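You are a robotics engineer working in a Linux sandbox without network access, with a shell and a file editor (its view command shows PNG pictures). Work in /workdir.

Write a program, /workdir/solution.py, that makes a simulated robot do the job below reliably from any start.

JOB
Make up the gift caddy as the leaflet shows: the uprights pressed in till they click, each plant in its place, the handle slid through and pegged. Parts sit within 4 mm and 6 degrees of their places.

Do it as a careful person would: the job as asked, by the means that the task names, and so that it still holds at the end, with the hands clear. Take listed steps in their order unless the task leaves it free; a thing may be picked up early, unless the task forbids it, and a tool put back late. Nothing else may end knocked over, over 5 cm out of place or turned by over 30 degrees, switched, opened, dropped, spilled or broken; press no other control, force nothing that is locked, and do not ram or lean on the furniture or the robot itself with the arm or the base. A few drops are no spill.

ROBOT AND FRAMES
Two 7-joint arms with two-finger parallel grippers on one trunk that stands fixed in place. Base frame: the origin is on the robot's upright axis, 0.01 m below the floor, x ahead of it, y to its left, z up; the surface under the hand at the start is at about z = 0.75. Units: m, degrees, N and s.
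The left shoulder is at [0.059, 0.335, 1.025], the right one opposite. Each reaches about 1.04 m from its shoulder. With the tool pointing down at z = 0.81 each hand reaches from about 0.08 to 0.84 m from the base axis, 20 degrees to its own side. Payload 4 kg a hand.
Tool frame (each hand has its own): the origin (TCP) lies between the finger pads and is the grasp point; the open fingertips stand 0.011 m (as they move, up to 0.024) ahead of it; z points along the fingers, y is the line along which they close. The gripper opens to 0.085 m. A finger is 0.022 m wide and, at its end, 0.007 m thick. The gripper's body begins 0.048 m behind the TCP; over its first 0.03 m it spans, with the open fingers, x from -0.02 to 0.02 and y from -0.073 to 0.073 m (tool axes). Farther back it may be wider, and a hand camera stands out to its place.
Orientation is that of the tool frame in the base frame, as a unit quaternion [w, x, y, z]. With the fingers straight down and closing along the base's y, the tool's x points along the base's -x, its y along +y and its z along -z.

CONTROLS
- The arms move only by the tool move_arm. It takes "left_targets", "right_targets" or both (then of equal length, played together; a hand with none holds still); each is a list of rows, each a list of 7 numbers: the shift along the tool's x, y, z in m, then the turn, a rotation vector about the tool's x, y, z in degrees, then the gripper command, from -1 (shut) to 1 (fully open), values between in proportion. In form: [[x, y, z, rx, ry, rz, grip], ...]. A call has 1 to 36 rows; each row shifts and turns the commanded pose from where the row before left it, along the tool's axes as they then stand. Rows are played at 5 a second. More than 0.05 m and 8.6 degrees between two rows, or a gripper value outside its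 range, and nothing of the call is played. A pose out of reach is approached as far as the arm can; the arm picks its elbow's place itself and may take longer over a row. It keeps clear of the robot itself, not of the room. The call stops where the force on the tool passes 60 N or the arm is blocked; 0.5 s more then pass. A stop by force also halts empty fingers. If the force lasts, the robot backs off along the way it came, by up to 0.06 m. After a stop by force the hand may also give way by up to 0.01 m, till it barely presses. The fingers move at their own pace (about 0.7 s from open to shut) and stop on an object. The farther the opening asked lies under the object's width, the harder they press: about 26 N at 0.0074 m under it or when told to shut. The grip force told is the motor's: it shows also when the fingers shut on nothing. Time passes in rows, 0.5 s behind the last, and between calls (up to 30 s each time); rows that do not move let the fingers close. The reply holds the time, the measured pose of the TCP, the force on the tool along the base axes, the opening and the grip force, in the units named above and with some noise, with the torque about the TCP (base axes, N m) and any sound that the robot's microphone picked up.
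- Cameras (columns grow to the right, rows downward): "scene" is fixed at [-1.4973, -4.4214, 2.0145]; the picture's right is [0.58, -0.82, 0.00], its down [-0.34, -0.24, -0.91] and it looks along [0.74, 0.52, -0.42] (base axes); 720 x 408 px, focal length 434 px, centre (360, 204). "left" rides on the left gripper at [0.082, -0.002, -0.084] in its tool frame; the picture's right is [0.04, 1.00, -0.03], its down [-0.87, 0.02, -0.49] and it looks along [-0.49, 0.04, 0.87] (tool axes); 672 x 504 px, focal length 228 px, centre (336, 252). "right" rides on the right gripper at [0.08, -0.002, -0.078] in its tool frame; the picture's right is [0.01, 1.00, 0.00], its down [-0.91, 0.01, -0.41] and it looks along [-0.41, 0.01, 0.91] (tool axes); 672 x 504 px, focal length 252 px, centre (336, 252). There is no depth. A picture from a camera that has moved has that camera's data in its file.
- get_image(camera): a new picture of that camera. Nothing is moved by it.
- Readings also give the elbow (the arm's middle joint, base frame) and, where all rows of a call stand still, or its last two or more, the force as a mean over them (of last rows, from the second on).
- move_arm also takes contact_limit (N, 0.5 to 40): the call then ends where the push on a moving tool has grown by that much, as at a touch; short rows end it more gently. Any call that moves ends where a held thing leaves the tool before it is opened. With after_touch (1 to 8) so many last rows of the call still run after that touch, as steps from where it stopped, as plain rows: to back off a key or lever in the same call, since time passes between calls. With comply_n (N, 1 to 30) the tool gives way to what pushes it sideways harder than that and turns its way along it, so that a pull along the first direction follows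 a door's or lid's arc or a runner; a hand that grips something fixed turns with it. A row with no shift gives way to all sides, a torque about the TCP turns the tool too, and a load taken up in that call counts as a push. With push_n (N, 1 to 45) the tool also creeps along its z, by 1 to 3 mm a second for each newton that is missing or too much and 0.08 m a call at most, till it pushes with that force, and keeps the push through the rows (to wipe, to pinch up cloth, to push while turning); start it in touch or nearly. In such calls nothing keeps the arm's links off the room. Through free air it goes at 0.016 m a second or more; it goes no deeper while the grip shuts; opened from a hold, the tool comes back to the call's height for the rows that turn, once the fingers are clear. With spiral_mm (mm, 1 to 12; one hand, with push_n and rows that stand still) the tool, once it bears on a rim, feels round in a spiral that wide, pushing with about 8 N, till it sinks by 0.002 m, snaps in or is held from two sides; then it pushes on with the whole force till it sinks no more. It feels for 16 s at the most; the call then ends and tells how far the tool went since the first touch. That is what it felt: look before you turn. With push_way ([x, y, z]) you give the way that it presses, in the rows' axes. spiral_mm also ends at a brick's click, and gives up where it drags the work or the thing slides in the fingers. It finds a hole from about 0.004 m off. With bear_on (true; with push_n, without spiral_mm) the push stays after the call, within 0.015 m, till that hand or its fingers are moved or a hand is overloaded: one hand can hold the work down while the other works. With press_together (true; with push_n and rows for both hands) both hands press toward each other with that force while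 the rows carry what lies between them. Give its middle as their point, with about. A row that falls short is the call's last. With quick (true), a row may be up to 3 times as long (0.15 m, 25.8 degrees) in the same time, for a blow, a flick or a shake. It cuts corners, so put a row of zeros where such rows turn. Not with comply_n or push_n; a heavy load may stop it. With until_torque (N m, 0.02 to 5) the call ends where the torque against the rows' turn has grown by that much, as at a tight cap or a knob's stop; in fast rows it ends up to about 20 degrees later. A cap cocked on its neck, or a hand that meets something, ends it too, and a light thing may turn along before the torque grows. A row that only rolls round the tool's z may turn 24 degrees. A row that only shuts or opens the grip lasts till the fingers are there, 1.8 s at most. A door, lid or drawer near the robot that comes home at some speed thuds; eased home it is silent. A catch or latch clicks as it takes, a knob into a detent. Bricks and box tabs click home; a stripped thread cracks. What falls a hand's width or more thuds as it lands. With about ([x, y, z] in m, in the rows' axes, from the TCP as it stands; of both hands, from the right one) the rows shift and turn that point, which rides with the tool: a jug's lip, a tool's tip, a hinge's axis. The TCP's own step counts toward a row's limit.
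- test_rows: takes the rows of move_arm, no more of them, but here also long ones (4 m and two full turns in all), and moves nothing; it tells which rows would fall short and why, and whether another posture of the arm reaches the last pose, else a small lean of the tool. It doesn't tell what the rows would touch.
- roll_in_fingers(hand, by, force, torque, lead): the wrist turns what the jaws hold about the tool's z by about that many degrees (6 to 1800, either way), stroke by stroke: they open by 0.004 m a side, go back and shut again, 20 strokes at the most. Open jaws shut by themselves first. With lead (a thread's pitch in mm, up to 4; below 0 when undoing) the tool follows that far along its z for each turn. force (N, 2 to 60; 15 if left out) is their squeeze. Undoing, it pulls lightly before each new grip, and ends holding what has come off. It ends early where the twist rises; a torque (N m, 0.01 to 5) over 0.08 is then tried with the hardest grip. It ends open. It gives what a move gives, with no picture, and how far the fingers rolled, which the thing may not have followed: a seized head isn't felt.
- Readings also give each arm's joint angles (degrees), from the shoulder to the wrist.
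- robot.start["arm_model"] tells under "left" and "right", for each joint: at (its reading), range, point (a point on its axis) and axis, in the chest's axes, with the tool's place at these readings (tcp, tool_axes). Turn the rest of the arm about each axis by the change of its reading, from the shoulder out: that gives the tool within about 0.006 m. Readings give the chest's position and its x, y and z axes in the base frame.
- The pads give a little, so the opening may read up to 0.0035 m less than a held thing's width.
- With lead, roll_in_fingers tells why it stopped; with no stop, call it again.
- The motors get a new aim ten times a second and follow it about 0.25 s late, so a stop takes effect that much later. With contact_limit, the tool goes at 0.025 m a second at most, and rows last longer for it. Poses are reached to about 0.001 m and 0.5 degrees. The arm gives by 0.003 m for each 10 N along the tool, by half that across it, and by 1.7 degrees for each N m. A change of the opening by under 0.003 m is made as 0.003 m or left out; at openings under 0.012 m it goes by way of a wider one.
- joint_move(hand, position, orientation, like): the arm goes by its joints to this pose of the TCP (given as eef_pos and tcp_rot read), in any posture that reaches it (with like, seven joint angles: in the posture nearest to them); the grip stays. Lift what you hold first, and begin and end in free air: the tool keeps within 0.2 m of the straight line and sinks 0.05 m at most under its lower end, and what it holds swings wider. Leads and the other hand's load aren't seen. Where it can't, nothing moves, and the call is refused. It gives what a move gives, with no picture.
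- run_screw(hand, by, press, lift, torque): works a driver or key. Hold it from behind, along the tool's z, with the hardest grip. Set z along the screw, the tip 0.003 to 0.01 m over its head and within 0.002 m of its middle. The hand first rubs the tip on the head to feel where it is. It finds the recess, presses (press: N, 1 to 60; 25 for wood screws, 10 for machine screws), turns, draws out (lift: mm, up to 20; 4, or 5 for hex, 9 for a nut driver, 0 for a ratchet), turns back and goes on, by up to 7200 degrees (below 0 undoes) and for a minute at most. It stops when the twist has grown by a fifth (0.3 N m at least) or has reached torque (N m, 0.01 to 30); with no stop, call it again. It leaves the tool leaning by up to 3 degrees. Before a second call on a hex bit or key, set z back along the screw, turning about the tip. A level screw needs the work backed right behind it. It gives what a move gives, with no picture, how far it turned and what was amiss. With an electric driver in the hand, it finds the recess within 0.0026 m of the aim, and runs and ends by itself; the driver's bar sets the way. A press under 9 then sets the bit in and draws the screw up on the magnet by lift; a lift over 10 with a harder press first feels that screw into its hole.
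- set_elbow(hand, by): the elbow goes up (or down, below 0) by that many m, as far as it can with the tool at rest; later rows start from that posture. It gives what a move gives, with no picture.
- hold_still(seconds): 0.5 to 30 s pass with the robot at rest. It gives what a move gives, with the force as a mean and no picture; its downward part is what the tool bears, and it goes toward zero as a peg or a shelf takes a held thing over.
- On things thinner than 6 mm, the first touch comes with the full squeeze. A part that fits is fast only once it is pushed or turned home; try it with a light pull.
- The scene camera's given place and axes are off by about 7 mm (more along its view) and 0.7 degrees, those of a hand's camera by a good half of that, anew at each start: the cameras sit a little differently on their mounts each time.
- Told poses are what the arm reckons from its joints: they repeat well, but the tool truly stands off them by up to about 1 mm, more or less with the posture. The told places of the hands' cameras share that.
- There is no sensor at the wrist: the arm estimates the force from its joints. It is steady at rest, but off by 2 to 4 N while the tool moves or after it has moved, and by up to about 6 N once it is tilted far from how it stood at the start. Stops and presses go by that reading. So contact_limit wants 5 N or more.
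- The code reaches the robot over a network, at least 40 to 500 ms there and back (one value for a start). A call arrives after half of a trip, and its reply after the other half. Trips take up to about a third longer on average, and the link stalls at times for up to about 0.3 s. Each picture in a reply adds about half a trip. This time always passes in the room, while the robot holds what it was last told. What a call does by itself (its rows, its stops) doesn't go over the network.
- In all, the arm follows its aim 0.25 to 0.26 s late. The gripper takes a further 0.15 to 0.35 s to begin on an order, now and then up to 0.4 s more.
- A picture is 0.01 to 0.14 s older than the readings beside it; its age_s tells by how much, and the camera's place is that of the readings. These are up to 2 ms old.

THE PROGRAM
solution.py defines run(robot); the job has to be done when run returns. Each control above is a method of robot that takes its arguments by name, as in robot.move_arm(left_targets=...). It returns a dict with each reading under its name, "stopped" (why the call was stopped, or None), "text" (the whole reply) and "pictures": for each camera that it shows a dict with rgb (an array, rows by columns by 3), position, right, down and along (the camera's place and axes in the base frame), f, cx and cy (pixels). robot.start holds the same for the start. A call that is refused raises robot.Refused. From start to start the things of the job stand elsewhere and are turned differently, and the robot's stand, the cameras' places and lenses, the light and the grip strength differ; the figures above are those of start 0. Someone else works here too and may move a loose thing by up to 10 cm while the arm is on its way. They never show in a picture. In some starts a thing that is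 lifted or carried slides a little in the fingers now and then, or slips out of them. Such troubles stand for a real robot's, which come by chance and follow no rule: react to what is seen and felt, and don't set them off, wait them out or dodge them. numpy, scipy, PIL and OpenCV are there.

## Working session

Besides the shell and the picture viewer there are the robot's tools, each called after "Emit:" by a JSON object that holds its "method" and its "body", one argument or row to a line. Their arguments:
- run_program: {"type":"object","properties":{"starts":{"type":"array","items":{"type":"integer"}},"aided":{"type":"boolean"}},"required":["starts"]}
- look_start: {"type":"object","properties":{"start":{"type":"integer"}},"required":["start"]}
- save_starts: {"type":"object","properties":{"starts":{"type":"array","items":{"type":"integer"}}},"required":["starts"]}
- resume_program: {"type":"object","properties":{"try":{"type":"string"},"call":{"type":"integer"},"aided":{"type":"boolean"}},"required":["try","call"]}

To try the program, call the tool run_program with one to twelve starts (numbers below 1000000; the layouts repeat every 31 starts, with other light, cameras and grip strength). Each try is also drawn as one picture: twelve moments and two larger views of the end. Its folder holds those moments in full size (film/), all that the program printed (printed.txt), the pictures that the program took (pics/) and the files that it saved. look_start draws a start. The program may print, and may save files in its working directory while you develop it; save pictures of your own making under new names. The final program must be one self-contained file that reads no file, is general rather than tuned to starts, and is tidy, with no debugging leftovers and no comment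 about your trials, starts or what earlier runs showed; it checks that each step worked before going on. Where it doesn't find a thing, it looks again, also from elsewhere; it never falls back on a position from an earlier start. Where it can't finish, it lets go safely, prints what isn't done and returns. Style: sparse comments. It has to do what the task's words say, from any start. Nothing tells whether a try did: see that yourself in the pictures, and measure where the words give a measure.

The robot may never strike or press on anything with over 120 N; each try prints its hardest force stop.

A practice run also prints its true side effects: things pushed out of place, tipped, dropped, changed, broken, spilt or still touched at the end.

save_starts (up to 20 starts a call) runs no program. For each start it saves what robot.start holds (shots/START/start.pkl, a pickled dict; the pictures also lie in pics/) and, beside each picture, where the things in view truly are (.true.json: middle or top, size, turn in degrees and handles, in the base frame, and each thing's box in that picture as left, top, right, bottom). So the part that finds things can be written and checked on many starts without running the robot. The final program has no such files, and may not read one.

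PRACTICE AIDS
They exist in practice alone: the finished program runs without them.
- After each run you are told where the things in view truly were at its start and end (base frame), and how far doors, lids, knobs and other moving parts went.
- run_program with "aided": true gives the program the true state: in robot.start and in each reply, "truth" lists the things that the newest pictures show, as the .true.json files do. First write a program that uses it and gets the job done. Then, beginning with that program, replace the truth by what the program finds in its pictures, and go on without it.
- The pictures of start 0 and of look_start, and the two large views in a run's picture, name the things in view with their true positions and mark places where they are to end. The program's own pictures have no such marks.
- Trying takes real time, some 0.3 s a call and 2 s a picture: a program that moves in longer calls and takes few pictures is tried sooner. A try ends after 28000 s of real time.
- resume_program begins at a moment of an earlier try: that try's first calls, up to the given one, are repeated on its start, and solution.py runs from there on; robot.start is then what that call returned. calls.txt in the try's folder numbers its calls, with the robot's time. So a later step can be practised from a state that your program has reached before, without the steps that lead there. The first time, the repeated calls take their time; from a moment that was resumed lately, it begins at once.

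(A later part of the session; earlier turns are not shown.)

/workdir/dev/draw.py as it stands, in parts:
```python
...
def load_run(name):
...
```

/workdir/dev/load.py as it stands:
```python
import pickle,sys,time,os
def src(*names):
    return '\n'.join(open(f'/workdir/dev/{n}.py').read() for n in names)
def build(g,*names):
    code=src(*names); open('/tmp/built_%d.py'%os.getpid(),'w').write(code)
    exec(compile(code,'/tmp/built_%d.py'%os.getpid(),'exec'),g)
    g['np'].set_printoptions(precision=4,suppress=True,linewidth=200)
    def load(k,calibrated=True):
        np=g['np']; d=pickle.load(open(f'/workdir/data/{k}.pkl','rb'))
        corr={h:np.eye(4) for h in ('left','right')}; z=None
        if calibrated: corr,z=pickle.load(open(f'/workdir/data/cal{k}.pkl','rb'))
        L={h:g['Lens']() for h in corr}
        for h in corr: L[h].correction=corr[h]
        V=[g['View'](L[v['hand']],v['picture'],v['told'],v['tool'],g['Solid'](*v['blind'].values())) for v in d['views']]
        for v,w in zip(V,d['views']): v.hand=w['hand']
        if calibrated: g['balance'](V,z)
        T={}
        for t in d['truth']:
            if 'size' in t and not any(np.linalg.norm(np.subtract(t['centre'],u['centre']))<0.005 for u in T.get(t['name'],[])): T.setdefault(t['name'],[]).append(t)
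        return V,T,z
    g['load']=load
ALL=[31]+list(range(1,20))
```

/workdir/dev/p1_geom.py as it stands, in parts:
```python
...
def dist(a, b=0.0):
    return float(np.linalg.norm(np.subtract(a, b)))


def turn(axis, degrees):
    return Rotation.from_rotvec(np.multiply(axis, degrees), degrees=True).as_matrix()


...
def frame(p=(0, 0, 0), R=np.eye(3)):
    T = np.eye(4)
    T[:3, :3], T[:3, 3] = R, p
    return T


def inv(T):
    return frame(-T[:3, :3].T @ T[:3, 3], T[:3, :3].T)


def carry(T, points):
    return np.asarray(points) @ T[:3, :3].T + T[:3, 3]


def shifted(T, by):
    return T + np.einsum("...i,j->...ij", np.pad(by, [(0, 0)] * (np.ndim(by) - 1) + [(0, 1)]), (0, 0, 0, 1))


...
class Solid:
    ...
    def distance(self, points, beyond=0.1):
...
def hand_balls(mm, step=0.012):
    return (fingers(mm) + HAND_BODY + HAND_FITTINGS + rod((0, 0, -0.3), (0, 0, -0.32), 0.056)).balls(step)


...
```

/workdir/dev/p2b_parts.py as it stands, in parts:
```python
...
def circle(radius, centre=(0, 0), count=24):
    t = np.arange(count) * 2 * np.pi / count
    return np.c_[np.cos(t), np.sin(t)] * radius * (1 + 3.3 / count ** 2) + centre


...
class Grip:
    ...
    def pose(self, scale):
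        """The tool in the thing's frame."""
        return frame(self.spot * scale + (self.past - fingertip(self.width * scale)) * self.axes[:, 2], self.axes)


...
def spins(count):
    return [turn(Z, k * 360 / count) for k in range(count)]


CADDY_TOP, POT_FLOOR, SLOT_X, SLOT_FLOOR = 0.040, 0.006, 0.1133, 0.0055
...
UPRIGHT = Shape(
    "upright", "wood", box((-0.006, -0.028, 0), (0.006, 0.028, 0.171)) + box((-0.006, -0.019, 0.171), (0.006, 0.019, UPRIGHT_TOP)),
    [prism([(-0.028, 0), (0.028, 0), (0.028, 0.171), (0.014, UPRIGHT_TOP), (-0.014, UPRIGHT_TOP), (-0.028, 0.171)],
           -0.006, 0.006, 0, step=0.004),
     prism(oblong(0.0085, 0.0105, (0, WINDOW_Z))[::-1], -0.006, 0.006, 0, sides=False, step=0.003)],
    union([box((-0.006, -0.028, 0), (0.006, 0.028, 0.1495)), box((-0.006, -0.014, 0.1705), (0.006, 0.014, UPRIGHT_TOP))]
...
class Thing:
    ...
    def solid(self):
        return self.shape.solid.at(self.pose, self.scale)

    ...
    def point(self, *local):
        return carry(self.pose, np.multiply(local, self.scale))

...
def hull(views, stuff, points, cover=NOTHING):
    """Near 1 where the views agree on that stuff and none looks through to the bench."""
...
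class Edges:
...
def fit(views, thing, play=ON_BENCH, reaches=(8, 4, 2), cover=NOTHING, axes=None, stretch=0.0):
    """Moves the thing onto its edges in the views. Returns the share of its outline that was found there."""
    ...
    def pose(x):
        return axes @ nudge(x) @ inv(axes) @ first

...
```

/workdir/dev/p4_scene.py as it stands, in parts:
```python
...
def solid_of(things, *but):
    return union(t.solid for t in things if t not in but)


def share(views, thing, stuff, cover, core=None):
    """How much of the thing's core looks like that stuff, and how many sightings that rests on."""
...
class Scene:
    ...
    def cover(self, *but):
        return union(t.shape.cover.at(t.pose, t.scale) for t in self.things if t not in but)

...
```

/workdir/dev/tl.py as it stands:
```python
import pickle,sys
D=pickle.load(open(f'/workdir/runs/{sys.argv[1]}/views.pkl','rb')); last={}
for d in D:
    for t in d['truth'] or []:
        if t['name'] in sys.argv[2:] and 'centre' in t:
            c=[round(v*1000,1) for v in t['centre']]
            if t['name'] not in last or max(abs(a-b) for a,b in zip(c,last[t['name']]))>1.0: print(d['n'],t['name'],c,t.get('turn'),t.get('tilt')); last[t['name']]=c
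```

View /tmp/m.png

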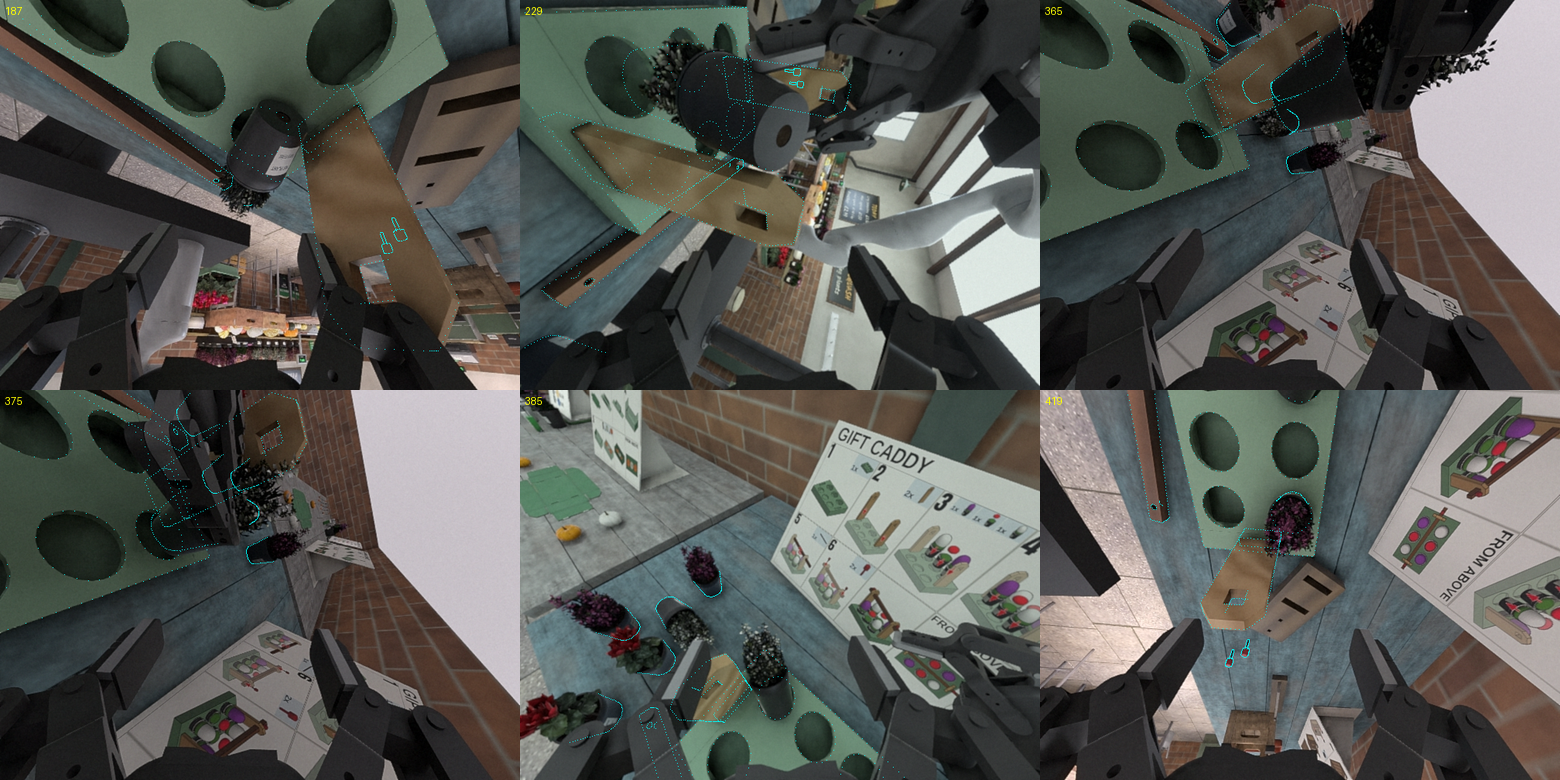

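```bash
cd /workdir/dev; cat > t_a.py <<'E'
from load import *
build(globals(),'p1_geom','p2_vision','p2b_parts','p3_arm','p4_scene','p5_plan','draw')
R=load_run('029_start36'); v=R[374]; S=v.scene; T=v.d['pose']; th=v.held; home=S.caddy.point(-.068,.044,POT_FLOOR)
print('tool in caddy',(inv(S.caddy.pose)@T).round(3)[:3], 'hold',(inv(th.pose)@T)[:3,3].round(3))
for h in (40,32.6,20,0):
    P=shifted(T,home+h/1000*Z-th.pose[:3,3]); b=hand_balls(round(v.d['width']*1000),0.003)
    for t in S.things:
        d=t.solid.distance(carry(P,b[0]))-b[1]
        if d.min()<0.02 and t is not th: print(h,t.shape.name,round(d.min()*1000,1),(b[0][d.argmin()]*1000).round())
P=shifted(T,home+.0326*Z-th.pose[:3,3]); t=min((t for t in S.fitted if t.shape is UPRIGHT),key=lambda t:dist(t.middle,home))
for t in S.fitted: print([(carry(inv(P),t.point(0,y,z))*1000).round() for y,z in ((-.028,.171),(-.014,.188),(.014,.188),(.028,.171))])
last=None
for n,v in R.items():
    x=sorted((tuple(int(c*1000) for c in t['centre']),t['tilt']) for t in v.d['truth'] if t['name']=='mini heather' and t['tilt']>3)
    if x and x!=last and n<560: print(n,x); last=x
E
python t_a.py; grep -E "PLAN|TROUBLE| \* |grip|down" ../runs/029_start36/log.txt | awk '$1>100 && $1<150' | cut -c1-150
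```

```text
tool in caddy [[-0.308  0.716 -0.626 -0.071]
 [ 0.314  0.698  0.644  0.045]
 [ 0.898  0.002 -0.44   0.138]] hold [ 0.003 -0.     0.081]
40 upright 2.5 [ 11. -40.  14.]
32.6 upright 2.4 [ 11. -40.  14.]
20 upright 2.4 [ 11. -40.  14.]
0 upright 2.4 [ 11. -40.  14.]
[array([ 53., -87., -47.]), array([ 74., -77., -45.]), array([ 83., -56., -26.]), array([ 71., -46.,  -8.])]
[array([ -21.,   85., -198.]), array([  -0.,   96., -196.]), array([   9.,  116., -177.]), array([  -3.,  127., -159.])]
141 [((450, -277, 798), 89)]
203 [((579, -122, 933), 154)]
206 [((578, -122, 933), 154)]
217 [((580, -119, 828), 162)]
228 [((580, -122, 853), 157)]
236 [((499, -522, 1056), 154)]
255 [((577, -123, 938), 156)]
265 [((501, -518, 1053), 154)]
284 [((587, 37, 943), 145)]
300 [((569, 91, 762), 83)]
374 [((569, 91, 762), 83), ((583, -124, 862), 5)]
385 [((569, 91, 762), 83), ((598, -92, 817), 47)]
540 [((565, 34, 762), 83), ((598, -92, 817), 47)]
102 211 down 1.759
115 228  * move_arm None snap [(0.0, 14.7)]
118 232 PLAN right white heather [554.6 19.0] w53 lean -12 short 0 worth 6.5 seat [-68.0 44.0 6.0]
132 254 grip 55.6 56.48 17.3
136 260  * joint_move stopped (right hand): the held thing left the tool; the commanded pose is now the measured thud [(51.2, 0.2)]
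137 262 TROUBLE the white heather slipped out of the fingers
```

```bash
cd /workdir/dev; grep -h " \* " ../runs/02[3-9]*/log.txt | sed 's/.* \([a-zN,]*\) \[.*/\1/' | sort | uniq -c; cat > t_a.py <<'E'
from load import *
import glob
build(globals(),'p1_geom','p2_vision','p2b_parts','p3_arm','p4_scene','p5_plan','draw')
CORE=np.array([(x,y,z) for z,r in ((0.05,0.018),(0.07,0.01),(0.09,0.005),(0.1,0.004)) for x,y in circle(r,count=8)])
for f in sorted(glob.glob(f'/workdir/runs/029_start{sys.argv[1]}*/views.pkl')):
    run=f.split('/')[3]; R=load_run(run); prev=set(); one=[]; K=sorted(R)
    def m(V,S,k):
        p=S.seats[k].part; c=S.cover(p); t=share(V,p,'plant',c,CORE)
        thru=max(sum(np.prod(share([v],p,s,c,CORE)) for s in ('bench','green')) for v in V)
        return '%s%d/%d'%(p.shape.name[0],t[0]*100,thru*100)
    for n in K:
        S=R[n].scene; now={k for k in range(2,8) if S.seats[k].part}
        for k in now-prev: one.append(m([R[n]],S,k))
        prev=now
    print(run[9:],*one,'|',*[m([R[n] for n in K[-13:]],S,k) for k in prev],flush=True)
E
python t_a.py 3 > /tmp/a.txt & python t_a.py '[147]' > /tmp/b.txt; wait; cat /tmp/a.txt /tmp/b.txt
```

```text
     28 None
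      1 pop
     77 snap
      8 thud
31 w81/0 r97/0 p99/0 w96/1 p96/0 r89/8 | w94/0 r95/3 p99/0 p99/0 r88/17 w81/23
32 w87/0 r92/1 p99/0 r94/0 p99/0 w99/0 | w95/0 r98/1 p100/0 p99/0 r96/1 w92/1
33 r98/0 w94/1 p98/0 w77/1 p100/0 r97/0 | w89/0 r98/0 p99/0 p99/0 r99/0 w94/7
35 w91/8 r96/0 p97/0 p97/0 r89/9 w71/0 | w97/5 r98/0 p99/0 p99/0 r91/13 w91/21
36 w79/20 p96/0 r96/1 p99/0 r88/9 w94/0 | w77/59 r99/0 p99/0 p98/0 r88/14 w96/3
39 p98/0 w89/0 r95/0 r78/16 w77/0 p100/0 | w94/0 r90/9 p99/0 p99/0 r91/14 w98/0
11 p100/0 w92/0 r98/0 w93/1 r98/0 p99/0 | w97/0 r99/0 p99/0 p99/0 r97/3 w99/0
13 r88/7 w53/1 p99/0 p98/0 w75/0 r92/3 | w96/2 r93/10 p99/0 p99/0 r92/6 w91/11
14 r87/3 p99/0 w52/10 r96/0 w90/2 p96/0 | w96/0 r95/1 p99/0 p99/0 r92/6 w84/15
15 w80/3 r97/0 p100/0 p94/0 r92/3 w66/0 | w98/3 r92/10 p99/0 p98/0 r96/3 w75/27
43 w80/0 r98/0 p97/0 r97/0 p100/0 w78/0 | w88/5 r90/20 p99/0 p97/0 r97/3 w96/1
7 w98/1 r92/0 p99/0 p99/0 w96/2 r94/4 | w99/1 r88/10 p99/0 p99/0 r97/0 w97/8
```

```bash
cd /workdir/dev; cat > t_a.py <<'E'
from load import *
import glob
build(globals(),'p1_geom','p2_vision','p2b_parts','p3_arm','p4_scene','p5_plan','draw')
CORE=np.array([(x,y,z) for z,r in ((0.05,0.02),(0.065,0.008),(0.08,0.004),(0.095,0.002)) for x,y in circle(r,count=8)])
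for f in sorted(glob.glob(f'/workdir/runs/029_start{sys.argv[1]}*/views.pkl')):
    run=f.split('/')[3]; R=load_run(run); prev=set(); one=[]; K=sorted(R)
    def m(V,S,k):
        p=S.seats[k].part; c=S.cover(p); t=copy(p); q=fit(V,t,(2,2,1,1,1,0),(4,3,2),c)
        thru=sorted(sum(np.prod(share([v],p,s,c,CORE)) for s in ('bench','green')) for v in V)
        return '%s%d/%d'%(p.shape.name[0],q*100,np.mean(thru[-2:])*100)
    for n in K:
        S=R[n].scene; now={k for k in range(2,8) if S.seats[k].part}
        for k in now-prev: one.append(m([R[n]],S,k))
        prev=now
    print(run[9:],*one,'|',*[m([R[n] for n in K[-13:]],S,k) for k in prev],flush=True)
    if '36' in run: print([m([R[n] for n in K if n<=e][-13:],R[e].scene,2) for e in (577,651,827)])
E
python t_a.py 3 > /tmp/a.txt & python t_a.py '[147]' > /tmp/b.txt; wait; cat /tmp/a.txt /tmp/b.txt
```

```text
31 w0/0 r0/0 p0/0 w90/0 p0/0 r0/9 | w46/1 r75/4 p70/0 p69/0 r43/13 w72/27
32 w0/0 r0/2 p0/0 r0/1 p0/0 w0/0 | w72/0 r62/0 p72/0 p74/0 r65/1 w58/4
33 r0/0 w0/1 p0/0 w100/4 p70/0 r0/0 | w61/0 r65/0 p64/0 p66/0 r50/0 w61/6
35 w0/8 r0/0 p0/0 p70/0 r90/10 w100/0 | w66/2 r70/0 p52/0 p69/0 r48/11 w76/17
36 w0/19 p0/0 r0/2 p100/0 r0/10 w0/0 | w56/39 r70/0 p67/0 p73/0 r37/18 w55/3
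['w63/38', 'w58/42', 'w40/29']
39 p90/0 w87/0 r0/2 r90/16 w0/0 p100/0 | w59/1 r72/9 p66/0 p83/0 r78/9 w69/0
11 p0/0 w60/0 r0/1 w0/0 r0/0 p0/0 | w60/0 r52/0 p52/0 p70/0 r52/2 w75/0
13 r0/5 w100/1 p0/0 p0/0 w70/0 r0/5 | w61/1 r70/12 p67/0 p64/0 r53/7 w59/7
14 r0/3 p0/0 w0/2 r0/2 w80/0 p0/0 | w57/0 r90/0 p65/0 p72/0 r68/6 w57/15
15 w90/6 r0/0 p0/0 p90/0 r0/1 w100/0 | w55/2 r66/14 p60/0 p62/0 r65/3 w70/26
43 w80/0 r0/0 p100/0 r0/0 p0/0 w0/0 | w83/3 r58/26 p41/0 p58/0 r58/3 w48/2
7 w0/0 r0/4 p70/0 p0/0 w70/3 r0/3 | w92/1 r90/21 p80/0 p68/0 r71/2 w63/4
```

```bash
cd /workdir/dev; cat > t_a.py <<'E'
from load import *
import glob
build(globals(),'p1_geom','p2_vision','p2b_parts','p3_arm','p4_scene','p5_plan','draw')
for f in sorted(glob.glob(f'/workdir/runs/029_start{sys.argv[1]}*/views.pkl')):
    run=f.split('/')[3]; R=load_run(run); K=sorted(R); S=R[K[-1]].scene
    def m(V,S,k):
        p=S.seats[k].part; c=S.cover(p); top=p.shape.size[2]
        P=np.array([[(x,y,z) for x,y in np.r_[circle(0.003,count=4),circle(0.008,count=8)]] for z in (0.07,0.085,0.1)])
        H=hull(V,'plant',carry(p.pose,P*p.scale),c)
        return p.shape.name[0]+'/'.join('%d'%(h*100) for h in H.mean(1))
    print(run[9:],*[m([R[n] for n in K[-13:]],S,k) for k in range(2,8)],flush=True)
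    if '36' in run: print([m([R[n] for n in K if n<=e][-13:],R[e].scene,2) for e in (577,651,827)])
E
python t_a.py 3 > /tmp/a.txt & python t_a.py '[147]' > /tmp/b.txt; wait; cat /tmp/a.txt /tmp/b.txt
```

```text
31 w99/100/99 r100/100/99 p100/100/100 p100/100/100 r99/99/100 w98/91/76
32 w100/100/100 r99/100/100 p100/100/100 p100/100/100 r99/100/100 w100/100/85
33 w98/99/99 r100/100/100 p100/100/100 p100/100/100 r100/100/100 w100/99/100
35 w100/100/100 r100/100/100 p100/100/100 p100/100/100 r95/97/100 w100/99/99
36 w97/84/74 r99/100/100 p100/100/100 p100/100/100 r86/94/100 w100/100/97
['w97/80/53', 'w95/86/57', 'w97/90/81']
39 w100/100/99 r99/99/100 p100/100/100 p100/100/100 r99/99/100 w100/100/100
11 w100/100/100 r100/100/100 p100/100/100 p100/100/100 r98/100/100 w100/100/100
13 w99/99/98 r90/96/100 p100/100/100 p100/100/100 r99/100/100 w99/99/93
14 w100/100/100 r100/99/100 p100/100/100 p100/100/100 r99/99/100 w96/97/97
15 w100/100/99 r99/98/99 p100/100/100 p100/100/100 r100/100/100 w84/89/88
43 w100/99/100 r93/96/100 p100/100/100 p100/100/100 r100/100/100 w100/100/83
7 w100/100/100 r88/90/100 p100/100/100 p100/100/100 r100/100/100 w100/100/100
```

```bash
cd /workdir/dev; cat > t_a.py <<'E'
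from load import *
import glob
build(globals(),'p1_geom','p2_vision','p2b_parts','p3_arm','p4_scene','p5_plan','draw')
for f in sorted(glob.glob(f'/workdir/runs/029_start{sys.argv[1]}*/views.pkl')):
    run=f.split('/')[3]; R=load_run(run); K=sorted(R); S=R[K[-1]].scene
    def m(V,S,k):
        p=S.seats[k].part; c=S.cover(p); known=solid_of(S.things,p)
        P=np.array([(x,y,z) for x,y in circle(0.008,count=6) for z in (0.07,0.085,0.1)])*p.scale
        Q=np.array([carry(p.pose@frame(0.02*Z,R@turn(Y,40)),P) for R in spins(16)])
        H=(hull(V,'plant',Q,c)*(known.distance(Q)>0.005)).mean(1)
        return p.shape.name[0]+'%d/%d'%(hull(V,'plant',carry(p.pose,P),c).mean()*100,H.max()*100)
    print(run[9:],*[m([R[n] for n in K[-13:]],S,k) for k in range(2,8)],flush=True)
    if '36' in run: print([m([R[n] for n in K if n<=e][-13:],R[e].scene,2) for e in (577,651,827)])
E
python t_a.py 3 > /tmp/a.txt & python t_a.py '[147]' > /tmp/b.txt; wait; cat /tmp/a.txt /tmp/b.txt
```

```text
31 w99/34 r99/62 p100/46 p100/67 r99/55 w91/61
32 w100/55 r99/91 p100/71 p100/72 r99/82 w97/69
33 w99/74 r100/89 p100/80 p100/79 r100/96 w99/78
35 w100/77 r100/94 p100/83 p100/71 r95/80 w99/84
36 w79/88 r100/57 p100/54 p100/50 r90/74 w98/74
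['w76/97', 'w75/82', 'w87/98']
39 w100/55 r97/65 p100/73 p100/56 r100/71 w100/89
11 w100/89 r100/93 p100/91 p100/73 r99/89 w100/91
13 w97/70 r96/93 p100/97 p100/81 r99/81 w98/82
14 w100/88 r100/88 p100/95 p100/93 r100/90 w97/89
15 w99/63 r99/84 p100/67 p100/52 r100/71 w86/82
43 w99/81 r94/87 p100/77 p100/90 r100/87 w96/66
7 w100/83 r93/84 p100/58 p100/91 r100/87 w100/88
```

```bash
cd /workdir/dev; awk '$1>=345 && $1<=535' ../runs/029_start14/log.txt | grep -v "check.*heather\|check.*cyclamen\|refit caddy\|check upr" | cut -c1-130 | tail -32; echo; grep -B7 -A4 "TROUBLE" ../runs/029_start32/log.txt | grep -v "refit caddy" | cut -c1-130; for k in 32 7; do grep -E "PLAN|TROUBLE" ../runs/029_start$k/log.txt | cut -c1-100 | tail -8; done; python tl.py 029_start33 "plant caddy"; grep -E "PLAN.*(upr|handle)|push" ../runs/029_start33/log.txt
```

```text
449 941 feel False -0.5277 [0.6 -0.5 1.8]
450 942 grip 15.1 15.23 27
459 963 watch left [-185.6 108.7 82.5]
459 963 check handle q0.70 d [0.9 0.5 -0.3] [-0.2 0.1 -0.3] err [-1.1 1.0 -0.7] tilt 0
459 963 off [-2.1 1.4 -1.3]
459 963 in hand peg q0.85 d [0.8 -1.0 -3.9] [-0.7 -0.3 0.0] err [0.4 1.2 -0.3] tilt 1
459 963 miss [-0.2 0.6] 56.78
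464 968 check handle q0.65 d [0.4 -1.2 0.1] [-0.1 0.1 -0.2] err [-0.4 -0.4 -1.0] tilt 0
464 968 off [-0.8 1.4 -1.3]
464 968 in hand peg q0.82 d [-0.1 -0.6 -0.2] [0.9 0.4 -0.0] err [0.2 -0.4 -0.0] tilt 1
464 968 miss [0.9 -0.9] 37.22
468 975 poise [0.1 -0.3 -0.0]
469 977 feel False -0.07598 [0.8 -0.5 1.7]
469 977 down 16.26
476 989 watch right [-79.8 -27.7 112.1]
476 989 check handle q0.71 d [3.4 -9.2 -0.1] [0.1 -0.0 0.2] err [0.0 0.4 -1.1] tilt 0
476 989 off [9.1 1.8 -1.4]
476 989 check peg q0.97 d [-0.3 0.2 -1.3] [-0.0 -0.2 -0.0] err [-0.5 1.1 -1.9] tilt 0
476 989 off [-0.3 -0.3 -1.3]
476 989 PLAN right handle [694.0 -291.6] w16 lean 24 short 0 worth 7.8 seat [0.0 0.0 165.5]
486 1015 feel False 0.06248 [0.6 0.6 -0.3]
487 1016 grip 15.1 15.23 26.7
491 1022 TROUBLE no view of the work
533 1119 off [0.0 0.2 1.1]
533 1119 off [0.3 -0.5 1.1]
533 1119 check handle q0.84 d [-1.3 0.1 1.2] [0.1 -0.1 0.5] err [-0.7 1.0 0.2] tilt 0
533 1119 off [-0.5 0.5 -0.3]
533 1119 check peg q0.34 d [-0.3 2.1 -3.4] [-0.4 -0.3 0.0] err [1.5 -4.6 -4.1] tilt 0
533 1119 found red [7.0]
533 1119 found red [5.0 5.0 4.2 4.1 4.1 4.0 3.9 3.2]
533 1119 stray peg q1.00 d [0.0 0.0 0.0] [0.0 0.0 0.0] err [10.2 9.0 8.7] tilt 0
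533 1119 TROUBLE no peg within reach

634 1115 push 8 None [1.3 -0.2 7.5] [] [0.6 0.6 -2.2]
638 1122 watch right [-8.1 -9.5 139.6]
638 1122 check handle q0.73 d [-0.1 -8.6 -0.2] [0.1 0.0 -0.1] err [-2.2 -7.9 -1.0] tilt 0
638 1122 off [8.7 1.0 -1.1]
638 1122 check peg q0.33 d [-0.1 0.0 0.9] [-0.0 -0.0 -0.0] err [-1.1 -8.0 -2.0] tilt 0
638 1122 TROUBLE the peg isn't in its seat
679 1201 check upright q0.86 d [0.2 2.0 0.5] [0.5 -0.1 -0.1] err [-1.5 1.2 0.0] tilt 0
679 1201 off [-0.5 0.3 1.3]
679 1201 check upright q0.92 d [0.3 1.0 1.0] [-0.1 0.1 0.1] err [-1.0 1.6 -0.2] tilt 0
679 1201 off [0.1 -0.1 1.5]
217 375 PLAN right red cyclamen [496.8 123.1] w53 lean 0 short 0 worth 6.7 seat [0.0 -44.0 6.0]
247 422 PLAN right purple heather [746.2 -30.6] w53 lean 24 short 0 worth 6.0 seat [-68.0 -44.0 6.0]
279 468 PLAN left white heather [804.2 126.3] w53 lean 36 short 16 worth 5.1 seat [68.0 -44.0 6.0]
317 530 PLAN left handle [438.4 -328.9] w16 lean -12 short 0 worth 5.1 seat [0.0 0.0 165.5]
366 637 PLAN right peg [598.5 -455.0] w16 lean 0 short 3 worth 5.9 seat [-133.0 0.0 148.8]
404 706 PLAN right handle [608.9 -201.2] w16 lean 0 short 0 worth 8.4 seat [0.0 0.0 165.5]
423 746 PLAN right peg [489.9 -297.8] w16 lean 0 short 3 worth 4.9 seat [133.0 0.0 148.8]
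638 1122 TROUBLE the peg isn't in its seat
321 650 PLAN right white heather [606.6 158.8] w53 lean -24 short 0 worth 6.2 seat [68.0 -44.0 6.0]
356 720 PLAN right red cyclamen [825.2 -17.0] w53 lean 36 short 0 worth 6.1 None
426 856 PLAN right red cyclamen [661.5 -19.8] w53 lean 0 short 0 worth 5.5 seat [0.0 -44.0 6.0]
459 929 PLAN right handle [566.0 -299.3] w16 lean 36 short 39 worth 2.1 seat [0.0 0.0 165.5]
513 1050 PLAN right handle [724.1 -325.6] w20 lean 24 short 0 worth 6.7 seat [0.0 0.0 165.5]
532 1095 PLAN left handle [724.5 -286.8] w20 lean -12 short 0 worth 7.0 seat [0.0 0.0 165.5]
552 1144 PLAN right peg [587.0 -709.1] w16 lean 35 short 18 worth 4.4 seat [-133.0 0.0 148.8]
590 1229 PLAN right peg [643.5 -524.3] w16 lean 0 short 3 worth 5.1 seat [133.0 0.0 148.8]
7 plant caddy [670.0, -259.0, 751.0] None 0
325 plant caddy [676.0, -261.0, 751.0] None 0
46 97 PLAN right upright [521.9 -512.2] w56 lean 24 short 0 worth 5.7 seat [113.3 0.0 5.5]
79 173 push 15 None [-1.5 -0.7 12.0] ['snap'] [2.5 -0.0 -2.7]
82 176 PLAN right upright [521.9 -445.7] w12 lean 0 short 0 worth 6.7 seat [-113.3 0.0 5.5]
113 218 push 15 None [-2.1 -0.1 16.0] [] [3.2 0.4 -0.1]
114 220 push 25 None [-6.7 -1.2 25.6] ['snap'] [1.5 -0.2 -1.2]
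296 484 PLAN left handle [451.5 -136.4] w16 lean 12 short 0 worth 4.7 seat [0.0 0.0 165.5]
360 609 PLAN right handle [673.1 -261.4] w16 lean 0 short 0 worth 8.4 seat [0.0 0.0 165.5]
416 715 PLAN right handle [671.2 -258.9] w16 lean 0 short 0 worth 8.4 seat [0.0 0.0 165.5]
```

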